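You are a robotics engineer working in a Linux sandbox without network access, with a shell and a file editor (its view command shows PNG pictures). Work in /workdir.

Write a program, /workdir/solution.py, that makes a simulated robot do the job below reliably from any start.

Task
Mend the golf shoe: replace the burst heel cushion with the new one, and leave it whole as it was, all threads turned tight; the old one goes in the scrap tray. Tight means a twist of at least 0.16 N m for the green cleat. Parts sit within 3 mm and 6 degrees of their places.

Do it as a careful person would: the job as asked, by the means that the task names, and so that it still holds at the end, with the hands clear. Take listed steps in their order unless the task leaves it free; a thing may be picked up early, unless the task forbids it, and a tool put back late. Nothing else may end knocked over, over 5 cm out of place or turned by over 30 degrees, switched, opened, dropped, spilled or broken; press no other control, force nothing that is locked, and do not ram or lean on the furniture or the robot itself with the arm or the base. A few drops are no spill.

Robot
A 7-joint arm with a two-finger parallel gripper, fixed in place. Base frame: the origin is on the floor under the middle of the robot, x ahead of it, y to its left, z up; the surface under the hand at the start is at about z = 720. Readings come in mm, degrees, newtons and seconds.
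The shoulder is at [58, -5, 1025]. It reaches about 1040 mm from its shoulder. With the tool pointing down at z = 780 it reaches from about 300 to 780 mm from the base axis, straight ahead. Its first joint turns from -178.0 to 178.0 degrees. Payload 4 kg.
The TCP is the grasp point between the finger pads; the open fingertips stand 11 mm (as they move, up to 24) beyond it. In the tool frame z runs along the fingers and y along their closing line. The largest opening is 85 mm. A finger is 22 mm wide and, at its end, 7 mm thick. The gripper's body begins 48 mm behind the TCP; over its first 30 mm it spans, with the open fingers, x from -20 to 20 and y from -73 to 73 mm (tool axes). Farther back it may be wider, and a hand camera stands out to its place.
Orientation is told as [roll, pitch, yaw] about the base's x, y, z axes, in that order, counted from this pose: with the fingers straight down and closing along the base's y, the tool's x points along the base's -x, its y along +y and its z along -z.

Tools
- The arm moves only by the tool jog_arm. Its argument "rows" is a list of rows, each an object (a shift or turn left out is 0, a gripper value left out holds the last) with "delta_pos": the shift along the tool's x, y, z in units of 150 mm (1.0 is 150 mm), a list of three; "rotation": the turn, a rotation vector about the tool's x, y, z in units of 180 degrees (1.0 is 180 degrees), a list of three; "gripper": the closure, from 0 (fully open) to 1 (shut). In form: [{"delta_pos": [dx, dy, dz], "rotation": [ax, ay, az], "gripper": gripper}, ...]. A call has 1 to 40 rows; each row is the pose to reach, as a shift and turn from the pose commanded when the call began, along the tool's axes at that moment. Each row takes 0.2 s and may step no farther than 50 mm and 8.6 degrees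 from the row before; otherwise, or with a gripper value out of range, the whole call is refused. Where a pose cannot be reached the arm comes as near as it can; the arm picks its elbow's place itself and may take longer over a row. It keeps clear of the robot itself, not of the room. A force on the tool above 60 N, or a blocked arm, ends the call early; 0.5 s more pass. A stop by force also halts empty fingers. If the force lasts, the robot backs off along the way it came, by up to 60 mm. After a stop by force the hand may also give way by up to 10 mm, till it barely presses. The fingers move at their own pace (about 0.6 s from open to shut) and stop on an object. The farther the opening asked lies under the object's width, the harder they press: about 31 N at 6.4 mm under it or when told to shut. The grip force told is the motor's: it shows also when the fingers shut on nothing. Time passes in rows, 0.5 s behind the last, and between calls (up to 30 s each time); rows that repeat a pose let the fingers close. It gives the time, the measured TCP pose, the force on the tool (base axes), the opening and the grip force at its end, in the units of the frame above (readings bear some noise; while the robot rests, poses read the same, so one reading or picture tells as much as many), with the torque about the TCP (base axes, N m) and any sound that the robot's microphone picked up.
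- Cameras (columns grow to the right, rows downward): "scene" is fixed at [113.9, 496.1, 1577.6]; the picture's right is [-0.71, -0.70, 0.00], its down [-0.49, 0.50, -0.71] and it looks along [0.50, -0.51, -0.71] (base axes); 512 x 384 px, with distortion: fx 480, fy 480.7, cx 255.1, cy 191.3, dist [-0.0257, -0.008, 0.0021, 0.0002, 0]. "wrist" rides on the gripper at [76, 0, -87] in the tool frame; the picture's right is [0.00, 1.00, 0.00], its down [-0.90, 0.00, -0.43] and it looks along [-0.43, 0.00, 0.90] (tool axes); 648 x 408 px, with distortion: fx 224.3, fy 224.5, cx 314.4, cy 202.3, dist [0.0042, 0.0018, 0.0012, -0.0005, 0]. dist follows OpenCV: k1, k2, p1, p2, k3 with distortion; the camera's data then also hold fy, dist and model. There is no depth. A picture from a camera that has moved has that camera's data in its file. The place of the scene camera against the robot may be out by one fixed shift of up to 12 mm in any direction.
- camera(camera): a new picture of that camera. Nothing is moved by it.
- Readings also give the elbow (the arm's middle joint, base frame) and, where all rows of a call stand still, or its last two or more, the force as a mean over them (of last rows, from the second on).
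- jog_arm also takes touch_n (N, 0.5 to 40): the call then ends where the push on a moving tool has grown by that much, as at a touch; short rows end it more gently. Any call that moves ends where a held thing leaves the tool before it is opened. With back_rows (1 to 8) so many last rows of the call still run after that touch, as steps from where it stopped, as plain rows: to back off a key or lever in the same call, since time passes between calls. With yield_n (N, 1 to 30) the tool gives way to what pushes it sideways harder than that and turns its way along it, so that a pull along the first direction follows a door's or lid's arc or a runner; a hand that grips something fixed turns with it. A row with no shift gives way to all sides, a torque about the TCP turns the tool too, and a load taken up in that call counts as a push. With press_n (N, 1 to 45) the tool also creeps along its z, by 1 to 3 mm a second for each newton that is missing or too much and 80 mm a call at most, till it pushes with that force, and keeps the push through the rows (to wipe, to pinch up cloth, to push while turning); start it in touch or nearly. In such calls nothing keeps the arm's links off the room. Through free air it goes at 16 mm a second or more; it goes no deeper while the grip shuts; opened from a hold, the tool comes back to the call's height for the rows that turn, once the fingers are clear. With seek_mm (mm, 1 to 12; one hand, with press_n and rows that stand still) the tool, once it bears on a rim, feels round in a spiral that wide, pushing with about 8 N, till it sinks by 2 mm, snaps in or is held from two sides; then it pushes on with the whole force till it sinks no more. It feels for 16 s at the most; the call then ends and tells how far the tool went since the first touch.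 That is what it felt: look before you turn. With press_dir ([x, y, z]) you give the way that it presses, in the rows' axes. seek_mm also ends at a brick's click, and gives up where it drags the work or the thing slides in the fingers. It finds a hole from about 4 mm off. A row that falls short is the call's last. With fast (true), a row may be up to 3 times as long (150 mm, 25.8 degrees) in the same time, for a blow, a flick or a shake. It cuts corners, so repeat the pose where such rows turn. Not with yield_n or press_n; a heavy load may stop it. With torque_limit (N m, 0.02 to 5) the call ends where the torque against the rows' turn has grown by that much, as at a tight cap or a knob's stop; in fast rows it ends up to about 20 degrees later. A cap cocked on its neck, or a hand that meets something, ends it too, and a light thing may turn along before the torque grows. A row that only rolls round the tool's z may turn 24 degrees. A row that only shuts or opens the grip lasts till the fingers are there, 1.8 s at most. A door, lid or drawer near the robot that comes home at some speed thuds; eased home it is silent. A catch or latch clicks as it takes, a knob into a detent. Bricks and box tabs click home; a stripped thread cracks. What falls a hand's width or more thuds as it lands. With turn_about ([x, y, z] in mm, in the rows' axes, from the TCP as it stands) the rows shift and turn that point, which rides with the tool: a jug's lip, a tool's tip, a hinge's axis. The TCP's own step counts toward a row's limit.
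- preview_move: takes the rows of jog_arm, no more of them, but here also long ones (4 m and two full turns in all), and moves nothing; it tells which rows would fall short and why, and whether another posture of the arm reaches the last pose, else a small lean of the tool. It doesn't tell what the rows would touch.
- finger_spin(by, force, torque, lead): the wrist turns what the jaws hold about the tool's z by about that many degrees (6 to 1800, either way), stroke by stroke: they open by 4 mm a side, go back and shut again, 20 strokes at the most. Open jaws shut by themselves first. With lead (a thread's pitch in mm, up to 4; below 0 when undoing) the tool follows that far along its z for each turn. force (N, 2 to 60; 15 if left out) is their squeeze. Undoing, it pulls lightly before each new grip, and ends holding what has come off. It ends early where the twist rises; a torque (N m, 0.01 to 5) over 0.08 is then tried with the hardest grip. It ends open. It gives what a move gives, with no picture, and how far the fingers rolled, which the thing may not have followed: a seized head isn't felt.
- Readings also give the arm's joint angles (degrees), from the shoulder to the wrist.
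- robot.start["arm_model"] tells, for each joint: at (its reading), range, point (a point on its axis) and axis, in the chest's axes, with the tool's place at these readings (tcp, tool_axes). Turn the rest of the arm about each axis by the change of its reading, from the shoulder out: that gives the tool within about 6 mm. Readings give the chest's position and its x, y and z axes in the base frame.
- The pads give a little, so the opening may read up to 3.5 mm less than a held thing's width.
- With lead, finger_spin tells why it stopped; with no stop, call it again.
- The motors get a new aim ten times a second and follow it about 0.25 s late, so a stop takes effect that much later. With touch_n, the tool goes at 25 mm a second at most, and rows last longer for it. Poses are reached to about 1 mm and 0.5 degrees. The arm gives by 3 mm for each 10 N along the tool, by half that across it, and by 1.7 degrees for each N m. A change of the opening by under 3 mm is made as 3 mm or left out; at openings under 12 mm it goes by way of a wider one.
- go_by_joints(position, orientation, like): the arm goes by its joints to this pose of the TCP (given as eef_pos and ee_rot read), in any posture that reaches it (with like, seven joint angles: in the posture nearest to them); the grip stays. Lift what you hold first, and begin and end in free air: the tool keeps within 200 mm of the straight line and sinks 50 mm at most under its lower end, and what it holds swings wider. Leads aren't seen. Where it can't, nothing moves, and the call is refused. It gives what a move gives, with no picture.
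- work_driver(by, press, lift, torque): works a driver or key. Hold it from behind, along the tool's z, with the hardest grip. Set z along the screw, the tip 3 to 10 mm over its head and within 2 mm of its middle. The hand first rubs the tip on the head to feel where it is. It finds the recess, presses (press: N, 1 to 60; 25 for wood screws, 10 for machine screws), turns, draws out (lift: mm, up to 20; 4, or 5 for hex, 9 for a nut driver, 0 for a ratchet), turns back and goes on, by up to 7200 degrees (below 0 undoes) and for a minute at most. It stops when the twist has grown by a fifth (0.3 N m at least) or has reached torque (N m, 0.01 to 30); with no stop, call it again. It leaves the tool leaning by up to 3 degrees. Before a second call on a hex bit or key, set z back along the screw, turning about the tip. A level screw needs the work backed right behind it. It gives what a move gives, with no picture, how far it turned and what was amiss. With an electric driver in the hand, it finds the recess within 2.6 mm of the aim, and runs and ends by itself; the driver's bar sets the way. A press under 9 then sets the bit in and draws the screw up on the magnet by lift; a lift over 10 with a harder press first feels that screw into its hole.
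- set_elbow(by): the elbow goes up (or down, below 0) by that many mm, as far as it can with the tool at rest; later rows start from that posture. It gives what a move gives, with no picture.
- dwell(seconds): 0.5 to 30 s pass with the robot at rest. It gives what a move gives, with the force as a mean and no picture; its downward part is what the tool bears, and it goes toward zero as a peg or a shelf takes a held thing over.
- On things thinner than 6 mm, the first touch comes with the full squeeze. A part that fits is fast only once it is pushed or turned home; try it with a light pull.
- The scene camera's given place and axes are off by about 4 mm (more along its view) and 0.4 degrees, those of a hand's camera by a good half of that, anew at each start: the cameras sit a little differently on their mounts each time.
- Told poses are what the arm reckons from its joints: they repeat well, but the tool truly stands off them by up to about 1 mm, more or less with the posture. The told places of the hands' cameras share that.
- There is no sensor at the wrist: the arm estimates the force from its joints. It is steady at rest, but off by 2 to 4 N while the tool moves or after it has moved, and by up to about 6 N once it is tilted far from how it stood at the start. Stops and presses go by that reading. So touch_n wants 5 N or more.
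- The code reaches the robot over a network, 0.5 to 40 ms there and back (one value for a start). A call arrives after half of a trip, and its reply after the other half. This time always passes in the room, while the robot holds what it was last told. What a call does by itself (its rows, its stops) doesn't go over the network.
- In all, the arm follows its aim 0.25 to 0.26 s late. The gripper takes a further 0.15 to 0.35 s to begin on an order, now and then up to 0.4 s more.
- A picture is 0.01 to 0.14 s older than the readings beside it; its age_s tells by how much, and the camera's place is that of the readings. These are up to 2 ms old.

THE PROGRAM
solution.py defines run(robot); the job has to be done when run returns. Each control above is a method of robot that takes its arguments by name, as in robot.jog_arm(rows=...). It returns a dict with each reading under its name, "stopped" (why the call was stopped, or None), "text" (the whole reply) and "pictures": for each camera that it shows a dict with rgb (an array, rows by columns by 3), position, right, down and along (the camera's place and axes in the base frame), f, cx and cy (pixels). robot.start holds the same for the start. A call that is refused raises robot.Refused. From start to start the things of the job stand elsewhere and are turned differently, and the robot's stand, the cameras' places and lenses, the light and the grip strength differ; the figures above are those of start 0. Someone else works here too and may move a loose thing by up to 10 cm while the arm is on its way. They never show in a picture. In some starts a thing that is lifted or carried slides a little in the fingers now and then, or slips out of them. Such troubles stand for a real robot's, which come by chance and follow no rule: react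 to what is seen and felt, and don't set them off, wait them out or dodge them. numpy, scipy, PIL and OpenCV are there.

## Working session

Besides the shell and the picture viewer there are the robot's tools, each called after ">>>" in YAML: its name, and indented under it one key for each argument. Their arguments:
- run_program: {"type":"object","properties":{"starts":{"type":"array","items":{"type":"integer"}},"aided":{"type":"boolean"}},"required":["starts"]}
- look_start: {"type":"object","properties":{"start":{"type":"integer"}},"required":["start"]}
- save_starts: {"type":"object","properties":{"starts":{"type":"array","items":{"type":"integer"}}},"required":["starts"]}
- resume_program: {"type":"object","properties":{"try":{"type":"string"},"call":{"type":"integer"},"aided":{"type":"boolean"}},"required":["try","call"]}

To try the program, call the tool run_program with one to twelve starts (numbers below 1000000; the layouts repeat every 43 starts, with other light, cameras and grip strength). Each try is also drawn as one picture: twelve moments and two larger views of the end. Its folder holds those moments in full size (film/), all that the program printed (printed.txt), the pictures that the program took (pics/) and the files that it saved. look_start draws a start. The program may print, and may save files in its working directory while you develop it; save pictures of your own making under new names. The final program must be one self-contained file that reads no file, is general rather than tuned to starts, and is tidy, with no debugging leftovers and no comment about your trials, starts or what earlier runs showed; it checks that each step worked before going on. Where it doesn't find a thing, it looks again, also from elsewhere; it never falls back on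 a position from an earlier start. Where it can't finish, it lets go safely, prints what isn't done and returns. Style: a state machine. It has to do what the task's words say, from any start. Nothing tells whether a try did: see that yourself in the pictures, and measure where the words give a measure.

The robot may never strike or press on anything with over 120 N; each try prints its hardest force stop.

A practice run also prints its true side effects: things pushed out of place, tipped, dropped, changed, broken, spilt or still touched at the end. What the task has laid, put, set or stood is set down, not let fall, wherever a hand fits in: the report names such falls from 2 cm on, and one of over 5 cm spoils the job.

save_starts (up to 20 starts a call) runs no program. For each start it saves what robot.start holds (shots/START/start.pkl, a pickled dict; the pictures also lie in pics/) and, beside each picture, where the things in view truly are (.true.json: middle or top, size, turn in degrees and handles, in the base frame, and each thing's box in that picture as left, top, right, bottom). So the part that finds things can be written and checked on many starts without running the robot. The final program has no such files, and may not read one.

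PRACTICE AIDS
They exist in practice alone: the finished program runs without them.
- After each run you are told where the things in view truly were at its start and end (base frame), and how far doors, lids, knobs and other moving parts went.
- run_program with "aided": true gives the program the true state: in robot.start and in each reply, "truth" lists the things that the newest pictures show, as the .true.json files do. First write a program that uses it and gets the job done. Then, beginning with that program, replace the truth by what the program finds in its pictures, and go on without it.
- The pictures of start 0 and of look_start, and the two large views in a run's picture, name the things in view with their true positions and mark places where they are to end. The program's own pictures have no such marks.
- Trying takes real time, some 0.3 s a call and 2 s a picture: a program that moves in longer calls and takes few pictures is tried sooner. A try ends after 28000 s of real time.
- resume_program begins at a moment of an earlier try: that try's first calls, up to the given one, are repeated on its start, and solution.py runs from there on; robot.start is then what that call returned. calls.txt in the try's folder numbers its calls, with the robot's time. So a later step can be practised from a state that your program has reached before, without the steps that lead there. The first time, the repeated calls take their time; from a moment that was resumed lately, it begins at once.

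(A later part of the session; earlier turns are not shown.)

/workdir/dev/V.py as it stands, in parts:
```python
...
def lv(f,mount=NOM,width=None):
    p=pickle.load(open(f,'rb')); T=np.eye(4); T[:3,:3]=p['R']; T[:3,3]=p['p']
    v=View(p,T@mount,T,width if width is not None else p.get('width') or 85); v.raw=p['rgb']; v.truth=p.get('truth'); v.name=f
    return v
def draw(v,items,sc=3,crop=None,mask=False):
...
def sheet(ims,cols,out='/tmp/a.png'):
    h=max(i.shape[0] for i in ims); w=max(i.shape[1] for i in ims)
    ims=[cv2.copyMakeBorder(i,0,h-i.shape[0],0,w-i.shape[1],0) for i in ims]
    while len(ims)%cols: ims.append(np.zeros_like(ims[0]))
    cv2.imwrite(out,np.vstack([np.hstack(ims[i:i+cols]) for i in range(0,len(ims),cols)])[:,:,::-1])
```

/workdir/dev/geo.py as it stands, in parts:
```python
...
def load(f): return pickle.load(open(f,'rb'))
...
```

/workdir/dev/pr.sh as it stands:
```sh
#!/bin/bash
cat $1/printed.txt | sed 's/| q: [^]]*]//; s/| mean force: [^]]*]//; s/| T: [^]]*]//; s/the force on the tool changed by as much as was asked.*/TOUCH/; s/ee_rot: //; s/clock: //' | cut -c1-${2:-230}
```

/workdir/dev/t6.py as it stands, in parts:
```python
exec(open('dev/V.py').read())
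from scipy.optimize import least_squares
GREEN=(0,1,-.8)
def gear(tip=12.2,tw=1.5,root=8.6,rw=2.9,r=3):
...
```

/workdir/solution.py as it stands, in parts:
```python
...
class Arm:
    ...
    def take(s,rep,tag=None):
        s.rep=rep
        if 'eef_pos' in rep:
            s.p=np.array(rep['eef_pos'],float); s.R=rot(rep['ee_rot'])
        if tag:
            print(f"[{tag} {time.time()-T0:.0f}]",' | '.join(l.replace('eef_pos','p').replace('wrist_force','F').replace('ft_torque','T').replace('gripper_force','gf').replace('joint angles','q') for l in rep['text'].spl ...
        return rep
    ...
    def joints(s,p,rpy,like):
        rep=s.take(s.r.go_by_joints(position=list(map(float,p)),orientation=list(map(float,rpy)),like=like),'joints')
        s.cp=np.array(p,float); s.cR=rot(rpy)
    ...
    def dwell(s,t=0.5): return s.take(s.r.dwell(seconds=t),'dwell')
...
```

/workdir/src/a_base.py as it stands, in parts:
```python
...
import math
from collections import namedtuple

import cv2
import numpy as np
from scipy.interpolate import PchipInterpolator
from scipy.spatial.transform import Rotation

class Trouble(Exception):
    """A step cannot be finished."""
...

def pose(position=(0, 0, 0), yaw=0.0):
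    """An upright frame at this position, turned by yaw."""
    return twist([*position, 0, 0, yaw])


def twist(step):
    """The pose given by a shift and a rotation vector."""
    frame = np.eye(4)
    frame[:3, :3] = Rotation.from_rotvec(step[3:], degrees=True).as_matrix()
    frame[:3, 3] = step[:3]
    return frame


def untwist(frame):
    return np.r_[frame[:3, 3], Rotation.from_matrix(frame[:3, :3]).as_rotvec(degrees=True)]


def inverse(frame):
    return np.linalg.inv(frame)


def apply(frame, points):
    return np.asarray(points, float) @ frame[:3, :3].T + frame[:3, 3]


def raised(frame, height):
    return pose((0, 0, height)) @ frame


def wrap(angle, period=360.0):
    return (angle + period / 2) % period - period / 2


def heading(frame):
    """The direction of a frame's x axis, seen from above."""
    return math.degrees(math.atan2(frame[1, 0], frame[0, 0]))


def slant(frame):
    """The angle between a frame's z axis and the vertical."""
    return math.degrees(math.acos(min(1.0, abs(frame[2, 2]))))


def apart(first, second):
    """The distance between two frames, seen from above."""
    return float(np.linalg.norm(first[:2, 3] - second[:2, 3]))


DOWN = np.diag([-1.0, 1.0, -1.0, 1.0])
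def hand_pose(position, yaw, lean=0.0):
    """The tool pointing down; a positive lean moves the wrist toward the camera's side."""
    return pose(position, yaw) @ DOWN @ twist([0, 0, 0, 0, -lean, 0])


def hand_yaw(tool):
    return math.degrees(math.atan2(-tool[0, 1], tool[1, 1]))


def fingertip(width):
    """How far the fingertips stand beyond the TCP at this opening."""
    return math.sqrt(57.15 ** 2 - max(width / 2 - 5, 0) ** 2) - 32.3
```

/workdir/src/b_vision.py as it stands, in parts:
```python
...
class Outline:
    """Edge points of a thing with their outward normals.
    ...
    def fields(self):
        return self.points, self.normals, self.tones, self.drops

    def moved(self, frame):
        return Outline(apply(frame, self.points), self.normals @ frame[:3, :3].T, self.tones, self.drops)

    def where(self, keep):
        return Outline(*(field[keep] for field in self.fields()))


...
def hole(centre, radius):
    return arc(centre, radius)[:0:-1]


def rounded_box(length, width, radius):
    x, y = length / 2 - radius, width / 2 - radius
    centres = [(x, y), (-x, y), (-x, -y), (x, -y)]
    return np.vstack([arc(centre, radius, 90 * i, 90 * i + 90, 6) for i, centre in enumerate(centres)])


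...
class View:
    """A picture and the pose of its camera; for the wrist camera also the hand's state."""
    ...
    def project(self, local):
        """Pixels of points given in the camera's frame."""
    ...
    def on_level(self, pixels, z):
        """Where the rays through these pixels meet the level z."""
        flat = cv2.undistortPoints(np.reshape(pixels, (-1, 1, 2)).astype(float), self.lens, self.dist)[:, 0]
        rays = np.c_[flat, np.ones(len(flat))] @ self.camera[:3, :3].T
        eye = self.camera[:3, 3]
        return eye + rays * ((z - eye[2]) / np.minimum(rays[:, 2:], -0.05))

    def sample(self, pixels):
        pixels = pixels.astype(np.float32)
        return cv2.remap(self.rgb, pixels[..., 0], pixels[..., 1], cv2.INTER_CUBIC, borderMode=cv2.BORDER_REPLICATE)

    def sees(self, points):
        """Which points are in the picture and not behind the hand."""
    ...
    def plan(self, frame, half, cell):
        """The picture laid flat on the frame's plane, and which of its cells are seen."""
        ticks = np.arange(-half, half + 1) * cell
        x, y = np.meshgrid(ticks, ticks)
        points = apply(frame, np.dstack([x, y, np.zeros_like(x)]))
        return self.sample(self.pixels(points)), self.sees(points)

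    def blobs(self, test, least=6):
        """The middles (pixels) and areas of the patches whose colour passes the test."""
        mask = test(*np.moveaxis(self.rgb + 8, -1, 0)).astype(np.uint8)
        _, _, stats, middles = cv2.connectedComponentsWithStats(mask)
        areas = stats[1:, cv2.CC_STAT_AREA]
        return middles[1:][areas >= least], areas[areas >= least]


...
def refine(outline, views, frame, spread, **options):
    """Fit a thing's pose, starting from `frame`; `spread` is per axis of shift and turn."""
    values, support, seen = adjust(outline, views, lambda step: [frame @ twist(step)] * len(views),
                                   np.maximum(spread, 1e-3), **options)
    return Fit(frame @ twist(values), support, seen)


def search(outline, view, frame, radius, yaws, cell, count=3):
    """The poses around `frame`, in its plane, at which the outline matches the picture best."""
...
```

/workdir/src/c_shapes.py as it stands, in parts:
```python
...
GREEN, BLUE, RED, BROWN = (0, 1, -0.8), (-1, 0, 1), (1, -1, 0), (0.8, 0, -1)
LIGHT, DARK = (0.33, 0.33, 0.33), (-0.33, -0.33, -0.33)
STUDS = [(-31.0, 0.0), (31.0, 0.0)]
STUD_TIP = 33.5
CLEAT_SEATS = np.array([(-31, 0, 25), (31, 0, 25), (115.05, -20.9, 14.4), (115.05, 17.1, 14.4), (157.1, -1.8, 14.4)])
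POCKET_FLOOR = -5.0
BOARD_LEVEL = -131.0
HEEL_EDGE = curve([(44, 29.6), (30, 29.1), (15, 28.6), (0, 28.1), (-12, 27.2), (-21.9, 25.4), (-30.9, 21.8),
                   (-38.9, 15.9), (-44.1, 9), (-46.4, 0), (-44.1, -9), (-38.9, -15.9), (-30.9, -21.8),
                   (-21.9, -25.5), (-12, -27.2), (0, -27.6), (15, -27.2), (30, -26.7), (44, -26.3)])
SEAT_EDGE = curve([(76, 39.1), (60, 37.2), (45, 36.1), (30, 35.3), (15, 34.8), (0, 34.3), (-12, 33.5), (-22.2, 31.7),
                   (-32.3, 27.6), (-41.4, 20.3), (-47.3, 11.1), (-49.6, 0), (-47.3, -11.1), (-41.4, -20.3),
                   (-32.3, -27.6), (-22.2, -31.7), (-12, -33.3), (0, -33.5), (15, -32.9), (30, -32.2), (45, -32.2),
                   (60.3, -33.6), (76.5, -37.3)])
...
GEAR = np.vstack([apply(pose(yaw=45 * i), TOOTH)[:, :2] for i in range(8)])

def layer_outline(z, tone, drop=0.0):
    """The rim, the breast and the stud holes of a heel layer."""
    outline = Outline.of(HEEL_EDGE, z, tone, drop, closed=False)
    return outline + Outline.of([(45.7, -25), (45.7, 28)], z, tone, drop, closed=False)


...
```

View /tmp/a.png

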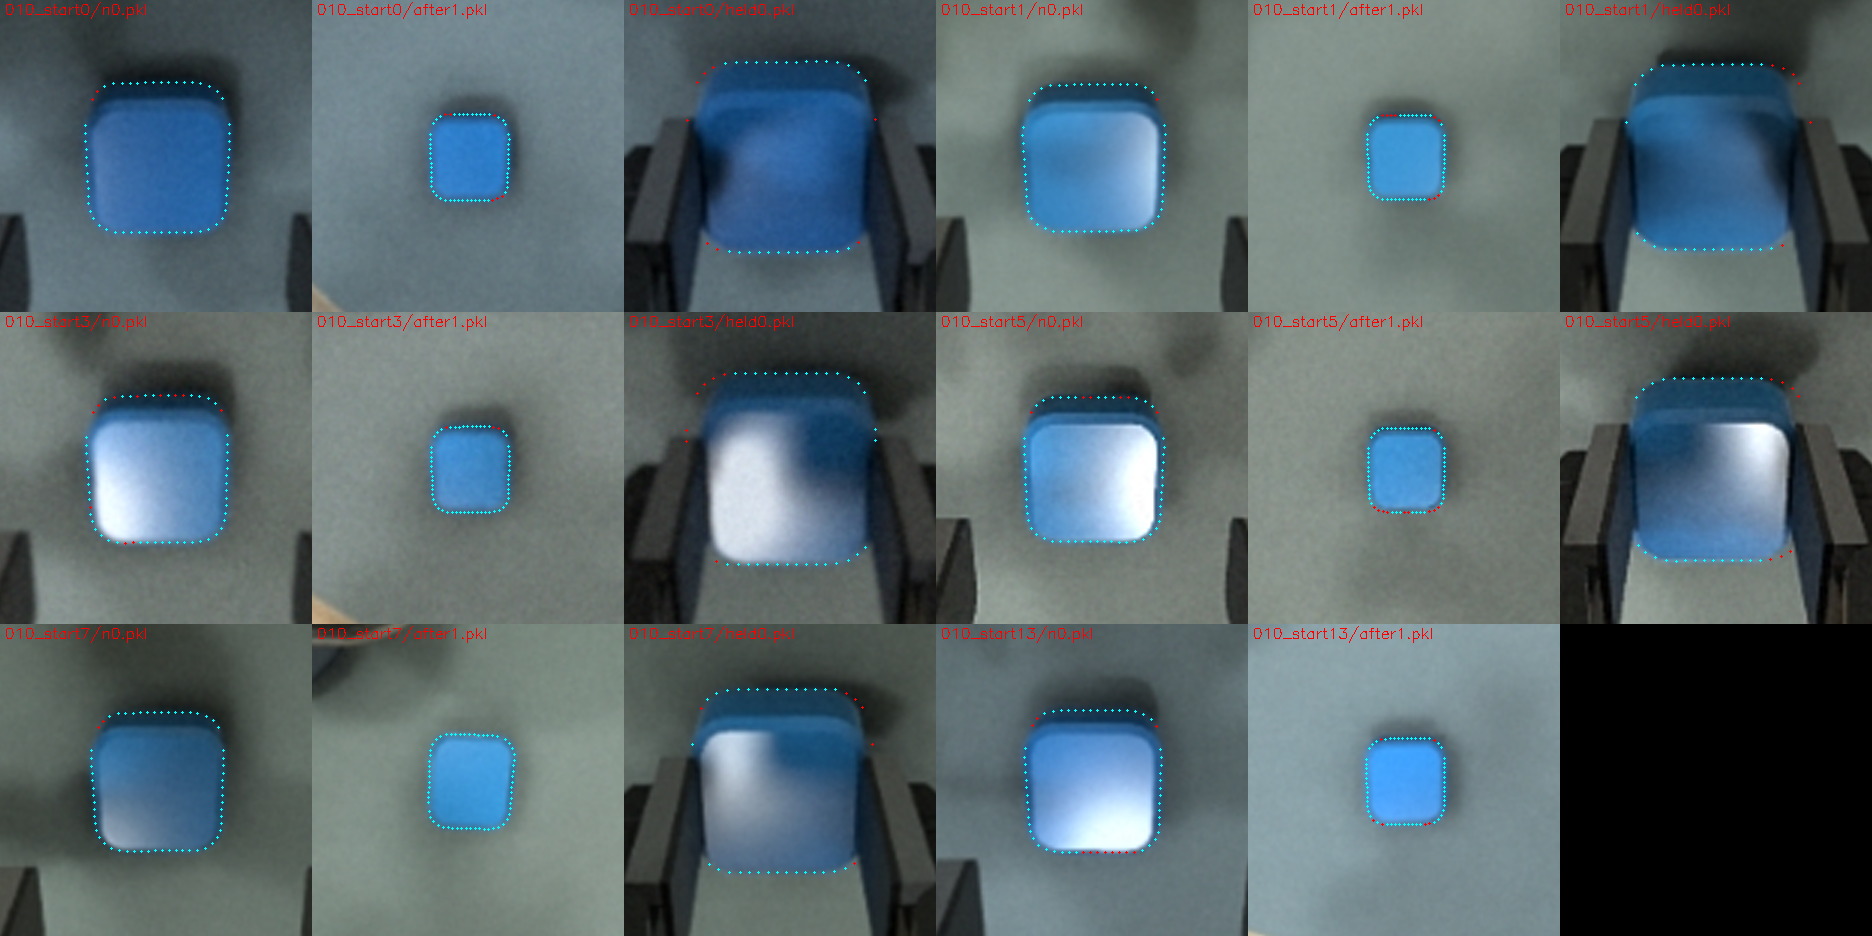

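View /tmp/b.png

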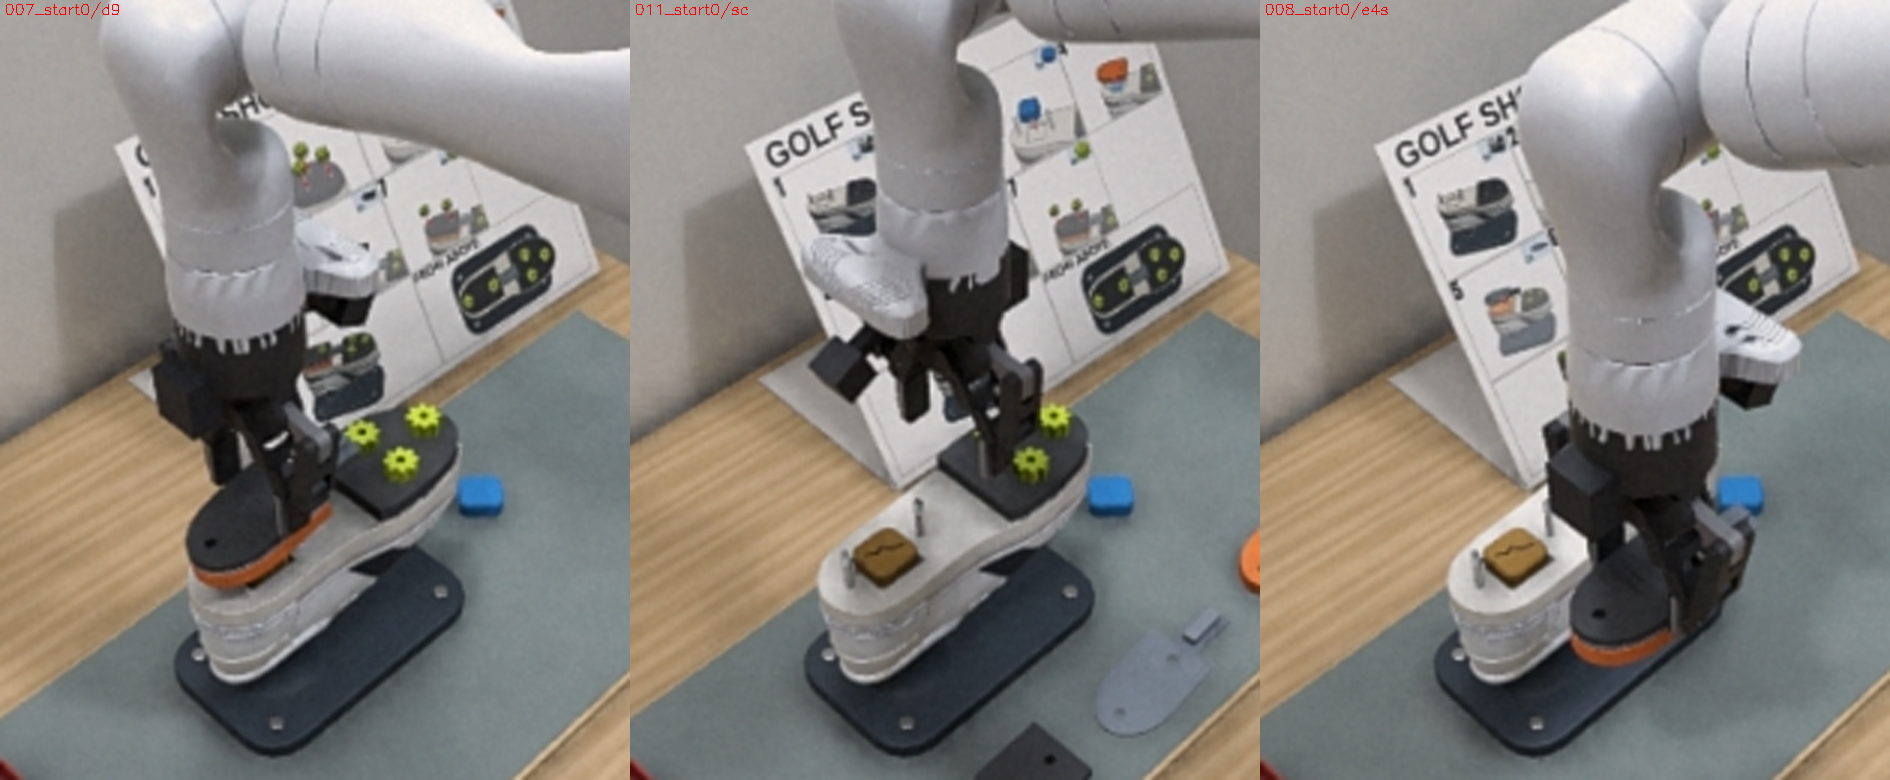

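```bash
cd /workdir; ls runs/011_start0/pics | head -8; ls runs/011_start0/pics | wc -l; df -h /workdir | tail -1; cat > dev/t10.py <<'E'
exec(open('dev/V.py').read())
cals=pickle.load(open('dev/cals.pkl','rb')); M,S=cals[0]
ims=[]
for f,w in (('010_start0/k2',85),('009_start0/f3',32),('009_start0/f4',32),('009_start0/f5',48)):
    v=lv(f'runs/{f}.pkl',M,w); im=v.plan(pose((658,350,754),-90),200,.4)[0].clip(0,255).astype(np.uint8).copy()
    cv2.polylines(im,[np.int32(rounded_box(110,90,9)/.4+200)],True,(0,255,255)); cv2.polylines(im,[np.int32(rounded_box(102,82,5)/.4+200)],True,(0,255,255)); ims.append(im)
for f,w in (('007_start0/d0',22.8),('007_start0/d1',22.8),('006_start0/c2',22.8),('006_start0/c3',22.8)):
    v=lv(f'runs/{f}.pkl',M,w); t=min([t for t in v.truth if 'cleat' in t['name']],key=lambda t:np.linalg.norm(t['centre']-v.tool[:3,3]))
    P=v.tool@DOWN@pose((0,0,-27)); c=search(CLEAT_OUTLINE,v,P,4,np.arange(0,45,5),.7,1)
    r=refine(CLEAT_OUTLINE,[v],c[0],[3,1,3,1,4,5]); print(f,t['centre'],t['yaw'],t['tilt'],apply(r.pose,[0,0,6]),untwist(inverse(v.tool@DOWN)@r.pose),r.support,r.seen)
    ims.append(draw(v,[(CLEAT_OUTLINE,r.pose)],5,(275,200,355,280)))
sheet(ims,4)
E
python3 dev/t10.py
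```

```text
105_wrist.json
105_wrist.png
107_wrist.json
107_wrist.png
112_wrist.json
112_wrist.png
114_wrist.json
114_wrist.png
50
/dev/vda        252G  1.8G   80G   3% /
007_start0/d0 [633.0, 83.0, 900.0] 10.0 1 [633.    83.77 900.3 ] [ -0.11   0.24 -27.8    0.     1.34   4.97] 0.717948717948718 0.8863636363636364
007_start0/d1 [633.0, 84.0, 939.0] 90.0 1 [632.32  84.76 938.18] [  0.27   0.16 -28.12  -0.11   0.92   5.15] 0.8607594936708861 0.8977272727272727
006_start0/c2 [520.0, 279.0, 756.0] 90.0 1 [519.66 281.12 754.54] [  0.78   0.13 -27.36  -0.02   1.59   4.83] 0.8481012658227848 0.8977272727272727
006_start0/c3 [520.0, 279.0, 736.0] 90.0 0 [519.4  280.01 735.47] [  0.13   0.06 -26.53   0.02   1.05   5.45] 0.9871794871794872 0.8863636363636364
```

View /tmp/a.png

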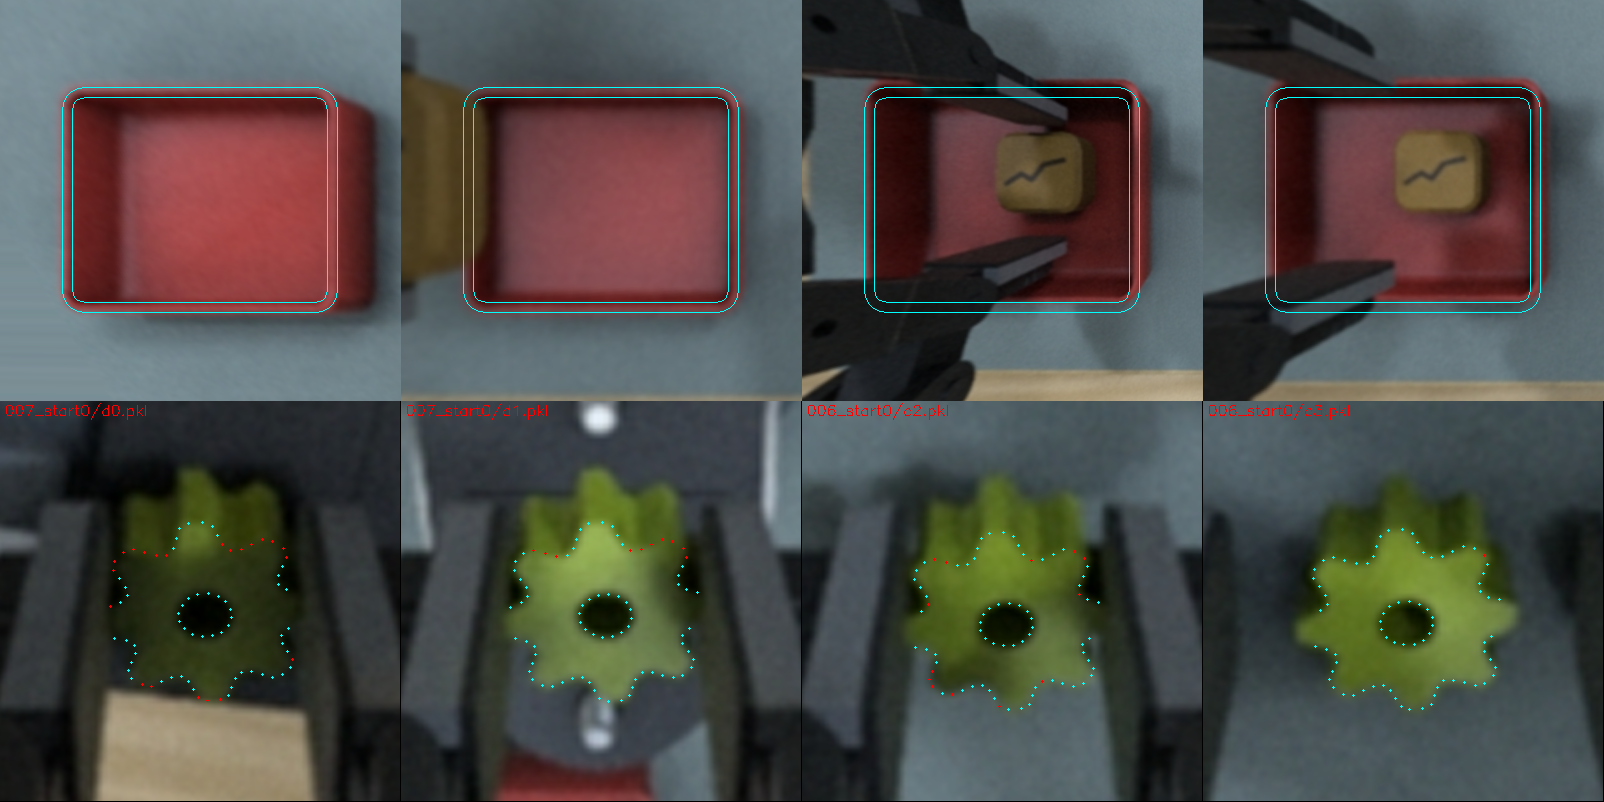

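```bash
cd /workdir; python3 - <<'E'
s=open('src/c_shapes.py').read()
i=s.index('def layer_outline')
s=s[:i]+'''def heel_rim(z, tone, drop=0.0):
    return Outline.of(HEEL_EDGE, z, tone, drop, closed=False)


def breast(z, tone, drop=0.0):
    """The front edge of a heel layer, on either side of the plate's tongue."""
    return (Outline.of([(45.6, -25), (45.6, -14)], z, tone, drop, step=1, closed=False)
            + Outline.of([(45.6, 14), (45.6, 27)], z, tone, drop, step=1, closed=False))


def stud_holes(z, tone):
    return Outline.of(hole(STUDS[0], 3.5), z, tone) + Outline.of(hole(STUDS[1], 3.5), z, tone)


def is_green(r, g, b):
    return (g > 1.4 * b) & (g > r)


def is_blue(r, g, b):
    return (b > 1.4 * r) & (b > 1.1 * g)


def is_brown(r, g, b):
    return (r > 1.45 * b) & (g > 1.2 * b) & (r > g)


def is_red(r, g, b):
    return r > 1.4 * g


def is_dark(r, g, b):
    return (r + g + b < 480) & (b < 1.5 * r) & (r < 1.25 * b)


@dataclass
class Kind:
    """What a sort of thing looks like and how it is gripped."""
    outline: Outline
    colour: Callable            # the test that its top passes
    period: float               # it looks the same after this turn
    height: float
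    span: tuple                 # it fills a capsule: (from x, to x, radius)
    width: float = 0.0          # the opening read while it is held
    opening: float = 0.0        # the opening to approach it with
    grip_x: float = 0.0
    tips: float = 0.0           # the fingertips' height over its underside
    turns: tuple = ()           # the hand's yaws against it that can hold it
    held: Outline = None        # its outline in the hand, where that differs


def cushion_kind(tone, colour):
    return Kind(Outline.of(rounded_box(36, 34, 7.5), 14, tone, drop=11, step=1.5), colour, 180, 16, (0, 0, 22),
                width=32.4, opening=46, tips=7, turns=(0, 90, 180, 270))


CLEAT = Kind(Outline.of(GEAR, 12, GREEN, step=1.5) + Outline.of(hole((0, 0), 3), 12, GREEN), is_green, 45, 12,
             (0, 0, 13), width=22.8, opening=36, tips=2.5, turns=tuple(range(0, 360, 45)))
HEEL = Kind(heel_rim(25, DARK, 10) + breast(25, DARK, 10), is_dark, 360, 26, (-18, 65, 30),
            width=57.2, opening=70, grip_x=10, tips=3, turns=(180, 0),
            held=heel_rim(25, DARK) + stud_holes(25, LIGHT) + breast(0, BROWN) + breast(14, BLUE))
NEW_CUSHION = cushion_kind(BLUE, is_blue)
OLD_CUSHION = cushion_kind(BROWN, is_brown)
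TRAY = Kind(Outline.of(rounded_box(112, 92, 9), 24, RED, drop=22, step=3), is_red, 180, 24, (-14, 14, 52))
TRAY_FLOOR = 4.0

WAIST = (Outline.of(SEAT_EDGE, 0, LIGHT, closed=False)
         + Outline.of([(80.4, 33), (80.4, 14)], 14.4, DARK, 14.4, closed=False)
         + Outline.of([(80.4, -14), (80.4, -33)], 14.4, DARK, 14.4, closed=False))


def spot(kind, view, around, radius, loose=False):
    """The best match for a thing near the pose `around` and on its level, or None.

    With `loose` the thing may also lie higher, lower or aslant.
    """
    pixel = np.linalg.norm(around[:3, 3] - view.camera[:3, 3]) / view.lens[0, 0]
    size = np.linalg.norm(kind.outline.points[:, :2], axis=1).max()
    cell = max(size / 16, 0.6 * pixel)
    yaws = np.arange(0, kind.period, math.degrees(1.3 * cell / size))
    starts = search(kind.outline, view, around, radius, yaws, cell)
    if kind.period == 180:
        starts += [start @ pose(yaw=90) for start in starts]
    spread = [4, 4, 8, 8, 8, 6] if loose else [4, 4, 0, 0, 0, 6]
    fits = [refine(kind.outline, [view], start, spread) for start in starts]
    fits = [fit for fit in fits if fit.support > 0.55 and fit.seen > 0.5 and has_colour(kind, view, fit.pose)]
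    return max(fits, key=lambda fit: fit.support * fit.seen ** 0.5, default=None)


def has_colour(kind, view, frame):
    inside = apply(frame, kind.outline.points * [0.8, 0.8, 1])
    inside = inside[view.sees(inside)]
    return len(inside) > 0 and kind.colour(*(view.sample(view.pixels(inside)[None])[0] + 8).T).mean() > 0.4


def find_cleat_pattern(view, seat_level):
    """The shoe's pose from the pattern of its five cleats, or None."""
    pixels, areas = view.blobs(is_green)
    pixels = pixels[np.argsort(-areas)[:20]]
    if len(pixels) < 4:
        return None
    level = seat_level + 28
    spots = view.on_level(pixels, level) @ [1, 1j, 0]
    model = CLEAT_SEATS @ [1, 1j, 0]
    best, least = None, 6.0
    for (i, j), (first, second) in itertools.product([(0, 4), (1, 4), (0, 2)], itertools.permutations(spots, 2)):
        turn = (second - first) / (model[j] - model[i])
        if not 0.8 < abs(turn) < 1.25:
            continue
        origin = first - turn * model[i]
        miss = np.minimum(np.abs((origin + turn * model)[:, None] - spots).min(axis=1), 15).mean()
        if miss < least:
            best, least = (origin, turn), miss
    if best is None:
        return None
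    origin, turn = best
    eye = view.camera[:3, 3]
    place = eye + (np.array([origin.real, origin.imag, level]) - eye) / abs(turn)
    return pose(place - [0, 0, 28], np.angle(turn, deg=True))


def sight_cleats(view, shoe, seats, radius):
    """The pose of each cleat that is seen near its seat, by the seat's number."""
    found = {}
    for number in seats:
        seat = shoe @ pose(CLEAT_SEATS[number])
        if view.sees(apply(seat, CLEAT.outline.points)).mean() > 0.9:
            fit = spot(CLEAT, view, seat, radius)
            if fit and fit.support > 0.65:
                found[number] = fit.pose
    return found


def bundle(views, sightings, shoe, spread):
    """The camera's offset on its mount and the shoe's pose that explain all sightings.

    `spread` holds the offset's likely size.  Also gives the typical miss in pixels.
    """
    tops = CLEAT_SEATS + [0, 0, CLEAT.height]
    seen = [(view, tops[number], view.pixels(apply(frame, [0, 0, CLEAT.height])))
            for view, found in zip(views, sightings) for number, frame in found.items()]

    def misses(values):
        placed = shoe @ pose(values[6:9], values[9])
        return np.concatenate([view.project(apply(inverse(view.camera @ twist(values[:6])) @ placed, top)) - pixel
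                               for view, top, pixel in seen] + [0.3 * values / spread])

    values = least_squares(misses, np.zeros(10), loss="soft_l1", f_scale=0.3).x
    return twist(values[:6]), shoe @ pose(values[6:9], values[9]), float(np.median(np.abs(misses(values)[:-10])))

'''
open('src/c_shapes.py','w').write(s)
s=open('src/a_base.py').read()
s=s.replace('from collections import namedtuple\n','from collections import namedtuple\nfrom dataclasses import dataclass\nfrom typing import Callable\n').replace('from scipy.spatial','from scipy.optimize import least_squares\nfrom scipy.spatial')
open('src/a_base.py','w').write(s)
E
cat > src/d_arm.py <<'E'

# ---------------------------------------------------------------- the arm

def camera_pose(picture):
    frame = pose(picture["position"])
    frame[:3, :3] = Rotation.from_matrix(np.c_[picture["right"], picture["down"], picture["along"]]).as_matrix()
    return frame


def hand_spheres(width):
    """Spheres (x, y, z, radius) in the tool's frame that hold the hand, its cameras and the wrist."""
    half, tip = width / 2, fingertip(width)
    sided = [(6, half + 3.5, tip - 6, 6), (-6, half + 3.5, tip - 6, 6), (0, half + 8, tip - 26, 12),
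             (0, half + 14, tip - 48, 17), (0, 38 + 0.3 * half, -60, 22), (55, 25, -165, 30)]
    middle = [(0, 0, -95, 42), (76, 0, -98, 28), (-52, 0, -95, 32)] + [(0, 0, z, 46) for z in range(-135, -320, -40)]
    return np.array(sided + [(x, -y, z, r) for x, y, z, r in sided] + middle)


class Arm:
    """Moves the robot in base coordinates and keeps its latest readings."""

    def __init__(self, robot):
        self.robot = robot
        self.read(robot.start)
        self.aim = self.tool
        self.mount = inverse(self.tool) @ camera_pose(robot.start["pictures"]["wrist"])
        model = robot.start["arm_model"]
        points = np.array(model["point"])
        self.shoulder = np.array(robot.start["chest position"]) + [*points[0, :2], points[1, 2]]
        self.stretch = np.linalg.norm(points[3] - points[1]) + np.linalg.norm(points[5] - points[3])
        self.hand_length = np.linalg.norm(model["tcp"] - points[5])

    def read(self, reply):
        self.tool = pose(reply["eef_pos"])
        self.tool[:3, :3] = Rotation.from_euler("xyz", reply["ee_rot"], degrees=True).as_matrix() @ DOWN[:3, :3]
        self.width, self.squeeze = reply["width"], reply["gripper_force"]
        self.force = np.array(reply["wrist_force"], float)
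        self.joints = reply["joint angles"]
        return reply

    def look(self):
        picture = self.robot.camera(camera="wrist")["pictures"]["wrist"]
        return View(picture, self.tool @ self.mount, self.tool, self.width)

    def middle_yaw(self, position):
        """The hand's yaw at which the last joint stands in the middle of its range."""
        x, y = position[:2] - self.shoulder[:2]
        return math.degrees(math.atan2(y, x)) + 180

    def roll(self, tool):
        """About where the last joint stands at this pose."""
        return wrap(hand_yaw(tool) - self.middle_yaw(tool[:3, 3]))

    def slack(self, tool):
        """How much farther the arm could stretch at this pose."""
        return self.stretch - np.linalg.norm(apply(tool, [0, 0, -self.hand_length]) - self.shoulder)

    def turn_to(self, goal):
        """The change of yaw that leads to this pose within the last joint's range."""
        turn = wrap(hand_yaw(goal) - hand_yaw(self.aim))
        swing = self.middle_yaw(goal[:3, 3]) - self.middle_yaw(self.aim[:3, 3])
        return min((turn, turn - 360, turn + 360),
                   key=lambda option: abs(self.joints[6] + option - swing) - 10 * (option == turn))

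    def path(self, goal, pace):
        turn = self.turn_to(goal)
        shift = goal[:3, 3] - self.aim[:3, 3]
        tilt = untwist(inverse(pose(yaw=turn) @ self.aim) @ goal)[3:]
        count = max(1, math.ceil(np.linalg.norm(shift) / pace), math.ceil((abs(turn) + np.linalg.norm(tilt)) / 8.3))
        poses = []
        for share in np.arange(1, count + 1) / count:
            frame = pose(yaw=turn * share) @ self.aim @ twist([0, 0, 0, *(tilt * share)])
            frame[:3, 3] = self.aim[:3, 3] + shift * share
            poses.append(frame)
        return poses

    def follow(self, poses, opening=None, **options):
        """Go through these poses.  Gives why the arm stopped short, or None."""
        for first in range(0, len(poses), 20):
            part = poses[first:first + 20]
            steps = [untwist(inverse(self.aim) @ frame) for frame in part]
            rows = [{"delta_pos": (step[:3] / 150).tolist(), "rotation": (step[3:] / 180).tolist()} for step in steps]
            if opening is not None:
                rows[0]["gripper"] = 1 - opening / 85
            stopped = self.read(self.robot.jog_arm(rows=rows, **options))["stopped"]
            if stopped or "press_n" in options:
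                self.aim = self.tool
                return stopped
            self.aim = part[-1]
        self.aim = self.aim @ twist(untwist(inverse(self.aim) @ self.tool) / 2)
        return None

    def move(self, goal, pace=45.0, opening=None, **options):
        """Go straight to a pose, by `pace` mm a row.  Gives why the arm stopped short, or None."""
        return self.follow(self.path(goal, pace), opening, **options)

    def settle(self, goal, within=0.3):
        """Work off what the arm misses of a pose that it has nearly reached."""
        for _ in range(4):
            miss = untwist(inverse(self.tool) @ goal)
            if np.linalg.norm(miss[:2]) < within and abs(miss[2]) < 2 * within:
                break
            self.move(goal)

    def grip(self, opening):
        self.read(self.robot.jog_arm(rows=[{"gripper": 1 - opening / 85}]))

    def swing(self, goal):
        """Go to a pose in free air by the joints, with the elbow up."""
        like = [self.middle_yaw(goal[:3, 3]) - 180, 30, 0, 70, 0, 80, self.roll(goal)]
        angles = Rotation.from_matrix(goal[:3, :3] @ DOWN[:3, :3]).as_euler("xyz", degrees=True)
        reply = self.read(self.robot.go_by_joints(position=goal[:3, 3].tolist(), orientation=angles.tolist(),
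                                                  like=[float(angle) for angle in like]))
        self.aim = self.tool
        return reply["stopped"]

    def spin(self, **options):
        reply = self.read(self.robot.finger_spin(**options))
        self.aim = self.tool
        return reply

E
cat > src/e_job.py <<'E'

# ---------------------------------------------------------------- the job

WORKTOP = 720.0             # about where the table is; the true heights are measured
TRAVEL = 105.0              # the TCP's height over the heel seat on its way about
THREAD_PITCH = 1.25
TIGHT = 0.22                # N m, safely over the 0.16 that is asked
TRIES = 8                   # passes through any one state for one task


class Lost(Exception):
    """The thing that was held has left the fingers."""


@dataclass
class Thing:
    name: str
    kind: Kind
    home: np.ndarray = None     # its place in the shoe's frame
    pose: np.ndarray = None     # where it was last seen or set down
    parking: float = 0.0        # where along the shoe it is best set aside


Task = namedtuple("Task", "action thing")


class Job:
    """Each state is a method that does one step, checks it and names the next state."""

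    def __init__(self, robot):
        self.robot, self.arm = robot, Arm(robot)
        pocket = pose((0, 0, POCKET_FLOOR))
        self.cleats = [Thing("the rear heel cleat", CLEAT, pose(CLEAT_SEATS[0]), parking=-130),
                       Thing("the front heel cleat", CLEAT, pose(CLEAT_SEATS[1]), parking=-80)]
        self.heel = Thing("the heel's three layers", HEEL, pose(), parking=20)
        self.old = Thing("the burst cushion", OLD_CUSHION, pocket, parking=160)
        self.new = Thing("the new cushion", NEW_CUSHION, pocket, parking=160)
        self.tray = Thing("the scrap tray", TRAY)
        self.tasks = ([Task("unscrew", cleat) for cleat in self.cleats]
                      + [Task("lift off", self.heel), Task("scrap", self.old), Task("fit", self.new), Task("fit", self.heel)]
                      + [Task("fit", cleat) for cleat in reversed(self.cleats)])
        self.shoe = None            # the shoe's pose
        self.landmarks = None       # the edges of the shoe that stay in sight all along
        self.board_view = None      # the latest picture of the board beside the shoe
        self.in_hand = None         # the held thing's pose in the tool's frame
        self.passes = Counter()

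    @property
    def thing(self):
        return self.tasks[0].thing

    def run(self):
        state = self.find_shoe
        try:
            while state:
                self.passes[state.__name__] += 1
                if self.passes[state.__name__] > TRIES:
                    raise Trouble(f"no headway at '{state.__name__}'")
                try:
                    state = state()
                except Lost:
                    state = self.recover
        except (Trouble, self.robot.Refused) as trouble:
            self.give_up(trouble)

    # ------------------------------------------------------------ getting about

    def over(self, position, turn=0.0):
        """The upright hand at a place in the shoe's frame, with the camera on the toe's side."""
        return hand_pose(apply(self.shoe, position), heading(self.shoe) + 180 + turn)

    def go(self, goal, pace=45.0, opening=None):
        """Move through free air."""
        stopped = self.arm.move(goal, pace, opening)
        self.check_hold()
        if stopped:
            raise Trouble(f"the arm was stopped: {stopped}")

    def check_hold(self):
        if self.in_hand is not None and not self.holds(self.thing.kind):
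            raise Lost

    def holds(self, kind):
        return self.arm.squeeze > 10 and abs(self.arm.width - kind.width) < 5

    def rise(self):
        gap = self.shoe[2, 3] + TRAVEL - self.arm.aim[2, 3]
        if gap > 12:
            self.go(raised(self.arm.aim, gap), 35)

    def travel(self, goal, opening=None):
        """Go up, across and down to a pose."""
        self.rise()
        gap = max(self.shoe[2, 3] + TRAVEL - goal[2, 3], 0)
        self.go(raised(goal, gap), opening=opening)
        if gap:
            self.go(goal, 30)

    def feel_down(self, goal, pace=3.0, force=6.0):
        """Sink toward a pose until something is touched.  Gives how far short that was."""
        self.arm.move(goal, pace, touch_n=force)
        self.check_hold()
        return self.arm.tool[2, 3] - goal[2, 3]

    def vantage(self, point, height, yaw):
        """The hand's pose from which the camera has a good view of a point."""
        back = 76 - (height + 87) * 0.25
        tool = hand_pose(np.asarray(point) + [0, 0, height], yaw) @ pose((-back, 0, 0))
        outward = pose(yaw=self.arm.middle_yaw(tool[:3, 3]))[:3, 0]
        return pose(outward * max(25 - self.arm.slack(tool), 0) * 1.2) @ tool

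    def on_shoe(self, frame):
        return frame[2, 3] > self.shoe[2, 3] - 40

    def board(self, x, y, yaw=0.0):
        return self.shoe @ pose((x, y, BOARD_LEVEL), yaw)

    def obstacles(self, ignore):
        """What stands on the board, as upright capsules: (frame, from x, to x, radius, height)."""
        capsules = [(self.board(0, 0), -8, 142, 46, 37 - BOARD_LEVEL)]
        capsules += [(self.board(0, y), -5, 135, 36, 14) for y in (-30, 30)]
        for thing in [*self.cleats, self.heel, self.old, self.new, self.tray]:
            if thing.pose is not None and not self.on_shoe(thing.pose) and all(thing is not other for other in ignore):
                capsules.append((thing.pose, *thing.kind.span, thing.kind.height))
        return capsules

    def clearance(self, spheres, ignore):
        """The least distance of these spheres (base frame) from the things around."""
        least = math.inf
        for frame, start, end, radius, height in self.obstacles(ignore):
            x, y, z = apply(inverse(frame), spheres[:, :3]).T
            side = np.hypot(x - np.clip(x, start, end), y) - radius
            gaps = np.where(z > height, np.hypot(np.maximum(side, 0), z - height), side)
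            least = min(least, (gaps - spheres[:, 3]).min())
        return least

    def awkwardness(self, tool, opening, ignore):
        """How much a pose near the board suffers from tight room or the arm's limits."""
        spheres = hand_spheres(opening)
        spheres[:, :3] = apply(tool, spheres[:, :3])
        beyond_board = (apply(inverse(self.shoe), spheres[:, :3])[:, 1] + spheres[:, 3]).max() - 150
        return (12 * max(12 - self.clearance(spheres, ignore), 0) + 2 * max(beyond_board, 0)
                + 10 * max(18 - self.arm.slack(tool), 0) + 3 * max(abs(self.arm.roll(tool)) - 135, 0))

    # ------------------------------------------------------------ looking

    def watch_shoe(self, view):
        """Bring the shoe's pose up to date from a picture taken above it."""
        fit = refine(self.landmarks, [view], self.shoe, [1, 1, 0, 0, 0, 0.03], reaches=(3, 2, 1.5, 1.5))
        if fit.support < 0.6:
            starts = search(self.landmarks, view, self.shoe, 130, np.arange(-40, 41, 1.5), 1.5)
            fits = [refine(self.landmarks, [view], start, [4, 4, 0, 0, 0, 3]) for start in starts]
            fit = max(fits, key=lambda fit: fit.support * fit.seen, default=fit)
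        if fit.support < 0.6 or fit.seen < 0.3:
            return False
        for thing in [*self.cleats, self.heel, self.old, self.new]:
            if thing.pose is not None and self.on_shoe(thing.pose):
                thing.pose = fit.pose @ inverse(self.shoe) @ thing.pose
        self.shoe = fit.pose
        return True

    def visit_shoe(self, opening=None):
        """Go above the shoe and see how it stands."""
        for position in ((50, 0, TRAVEL), (50, 0, TRAVEL), (90, 0, TRAVEL + 70), (50, 0, TRAVEL)):
            goal = self.over(position)
            self.travel(goal, opening)
            view = self.arm.look()
            if self.watch_shoe(view) and position[2] == TRAVEL and apart(goal, self.over(position)) < 10:
                return view
        raise Trouble("the shoe is not to be seen where it stood")

    def survey(self, thing):
        """Look for a thing where it last was, then all over the shoe and the board."""
        places = [(260, -20), (60, -90), (-200, -30), (60, 0), (400, -40), (60, -230), (60, 110)]
        points = [self.board(x, y)[:3, 3] for x, y in places]
        if thing.pose is not None:
            points.insert(0, np.r_[thing.pose[:2, 3], points[0][2]])
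        for point, turn in itertools.chain(zip(points, itertools.repeat(0)), zip(points, itertools.repeat(90))):
            self.travel(self.vantage(point, TRAVEL - BOARD_LEVEL + 10, heading(self.shoe) + 180 + turn))
            view = self.arm.look()
            fit = spot(thing.kind, view, pose(point), 260)
            if fit is None and thing is not self.tray:
                fit = self.spot_on_shoe(thing, view)
            if fit and apply(inverse(self.shoe), fit.pose[:3, 3])[1] < 170:
                thing.pose = fit.pose
                return
        raise Trouble(f"{thing.name} is not to be found")

    def spot_on_shoe(self, thing, view):
        home = self.shoe @ thing.home
        fits = [spot(thing.kind, view, raised(home, height), 30, loose=True) for height in (0, 12, 24)]
        return max(filter(None, fits), key=lambda fit: fit.support, default=None)

    def feel_hold(self):
        """Measure how the held thing lies between the fingers."""
        kind, view = self.thing.kind, self.arm.look()
        outline, known = kind.held or kind.outline, self.arm.tool @ self.in_hand
        spread = [3, 1, 2, 0.7, 4, 3] if kind is HEEL else [3, 0.1, 0.7, 0.1, 1, 10 if kind is CLEAT else 0.1]
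        starts = [self.arm.tool @ pose((shift, 0, 0)) @ self.in_hand for shift in (0, -4, 4)]
        if kind is CLEAT:
            starts = search(outline, view, known, 6, np.arange(0, 45, 4), 0.6, 1)
        fits = [refine(outline, [view], start, spread, reaches=(6, 4, 3, 2, 2, 1.5)) for start in starts]
        fit = max(fits, key=lambda fit: fit.support, default=None)
        if fit is None or fit.support < 0.45:
            return False
        self.in_hand = self.squared(inverse(self.arm.tool) @ fit.pose)
        return True

    def squared(self, in_hand):
        """Of the poses in the hand that look alike, the one whose front faces the camera."""
        if self.thing.kind is CLEAT:
            return in_hand @ pose(yaw=-heading(DOWN @ in_hand @ pose(yaw=180)))
        return in_hand if in_hand[0, 0] > -0.5 or self.thing.kind.period > 180 else in_hand @ pose(yaw=180)

    # ------------------------------------------------------------ states: the shoe

    def find_shoe(self):
        level = WORKTOP + 10 - BOARD_LEVEL
        start = self.robot.start["pictures"]
        hints = [find_cleat_pattern(View(start[name], camera_pose(start[name])), level) for name in start]
        points = [hint[:3, 3] for hint in hints if hint is not None and self.passes["find_shoe"] == 1]
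        points += [apply(pose(yaw=yaw), [600, 0, level]) for yaw in (0, -35, 35, -70, 70)]
        for point in points:
            self.arm.swing(self.vantage([*point[:2], level], 220, self.arm.middle_yaw(point) + 60))
            self.shoe = find_cleat_pattern(self.arm.look(), level)
            if self.shoe is not None:
                return self.measure_shoe
        raise Trouble("the shoe is not to be found")

    def measure_shoe(self):
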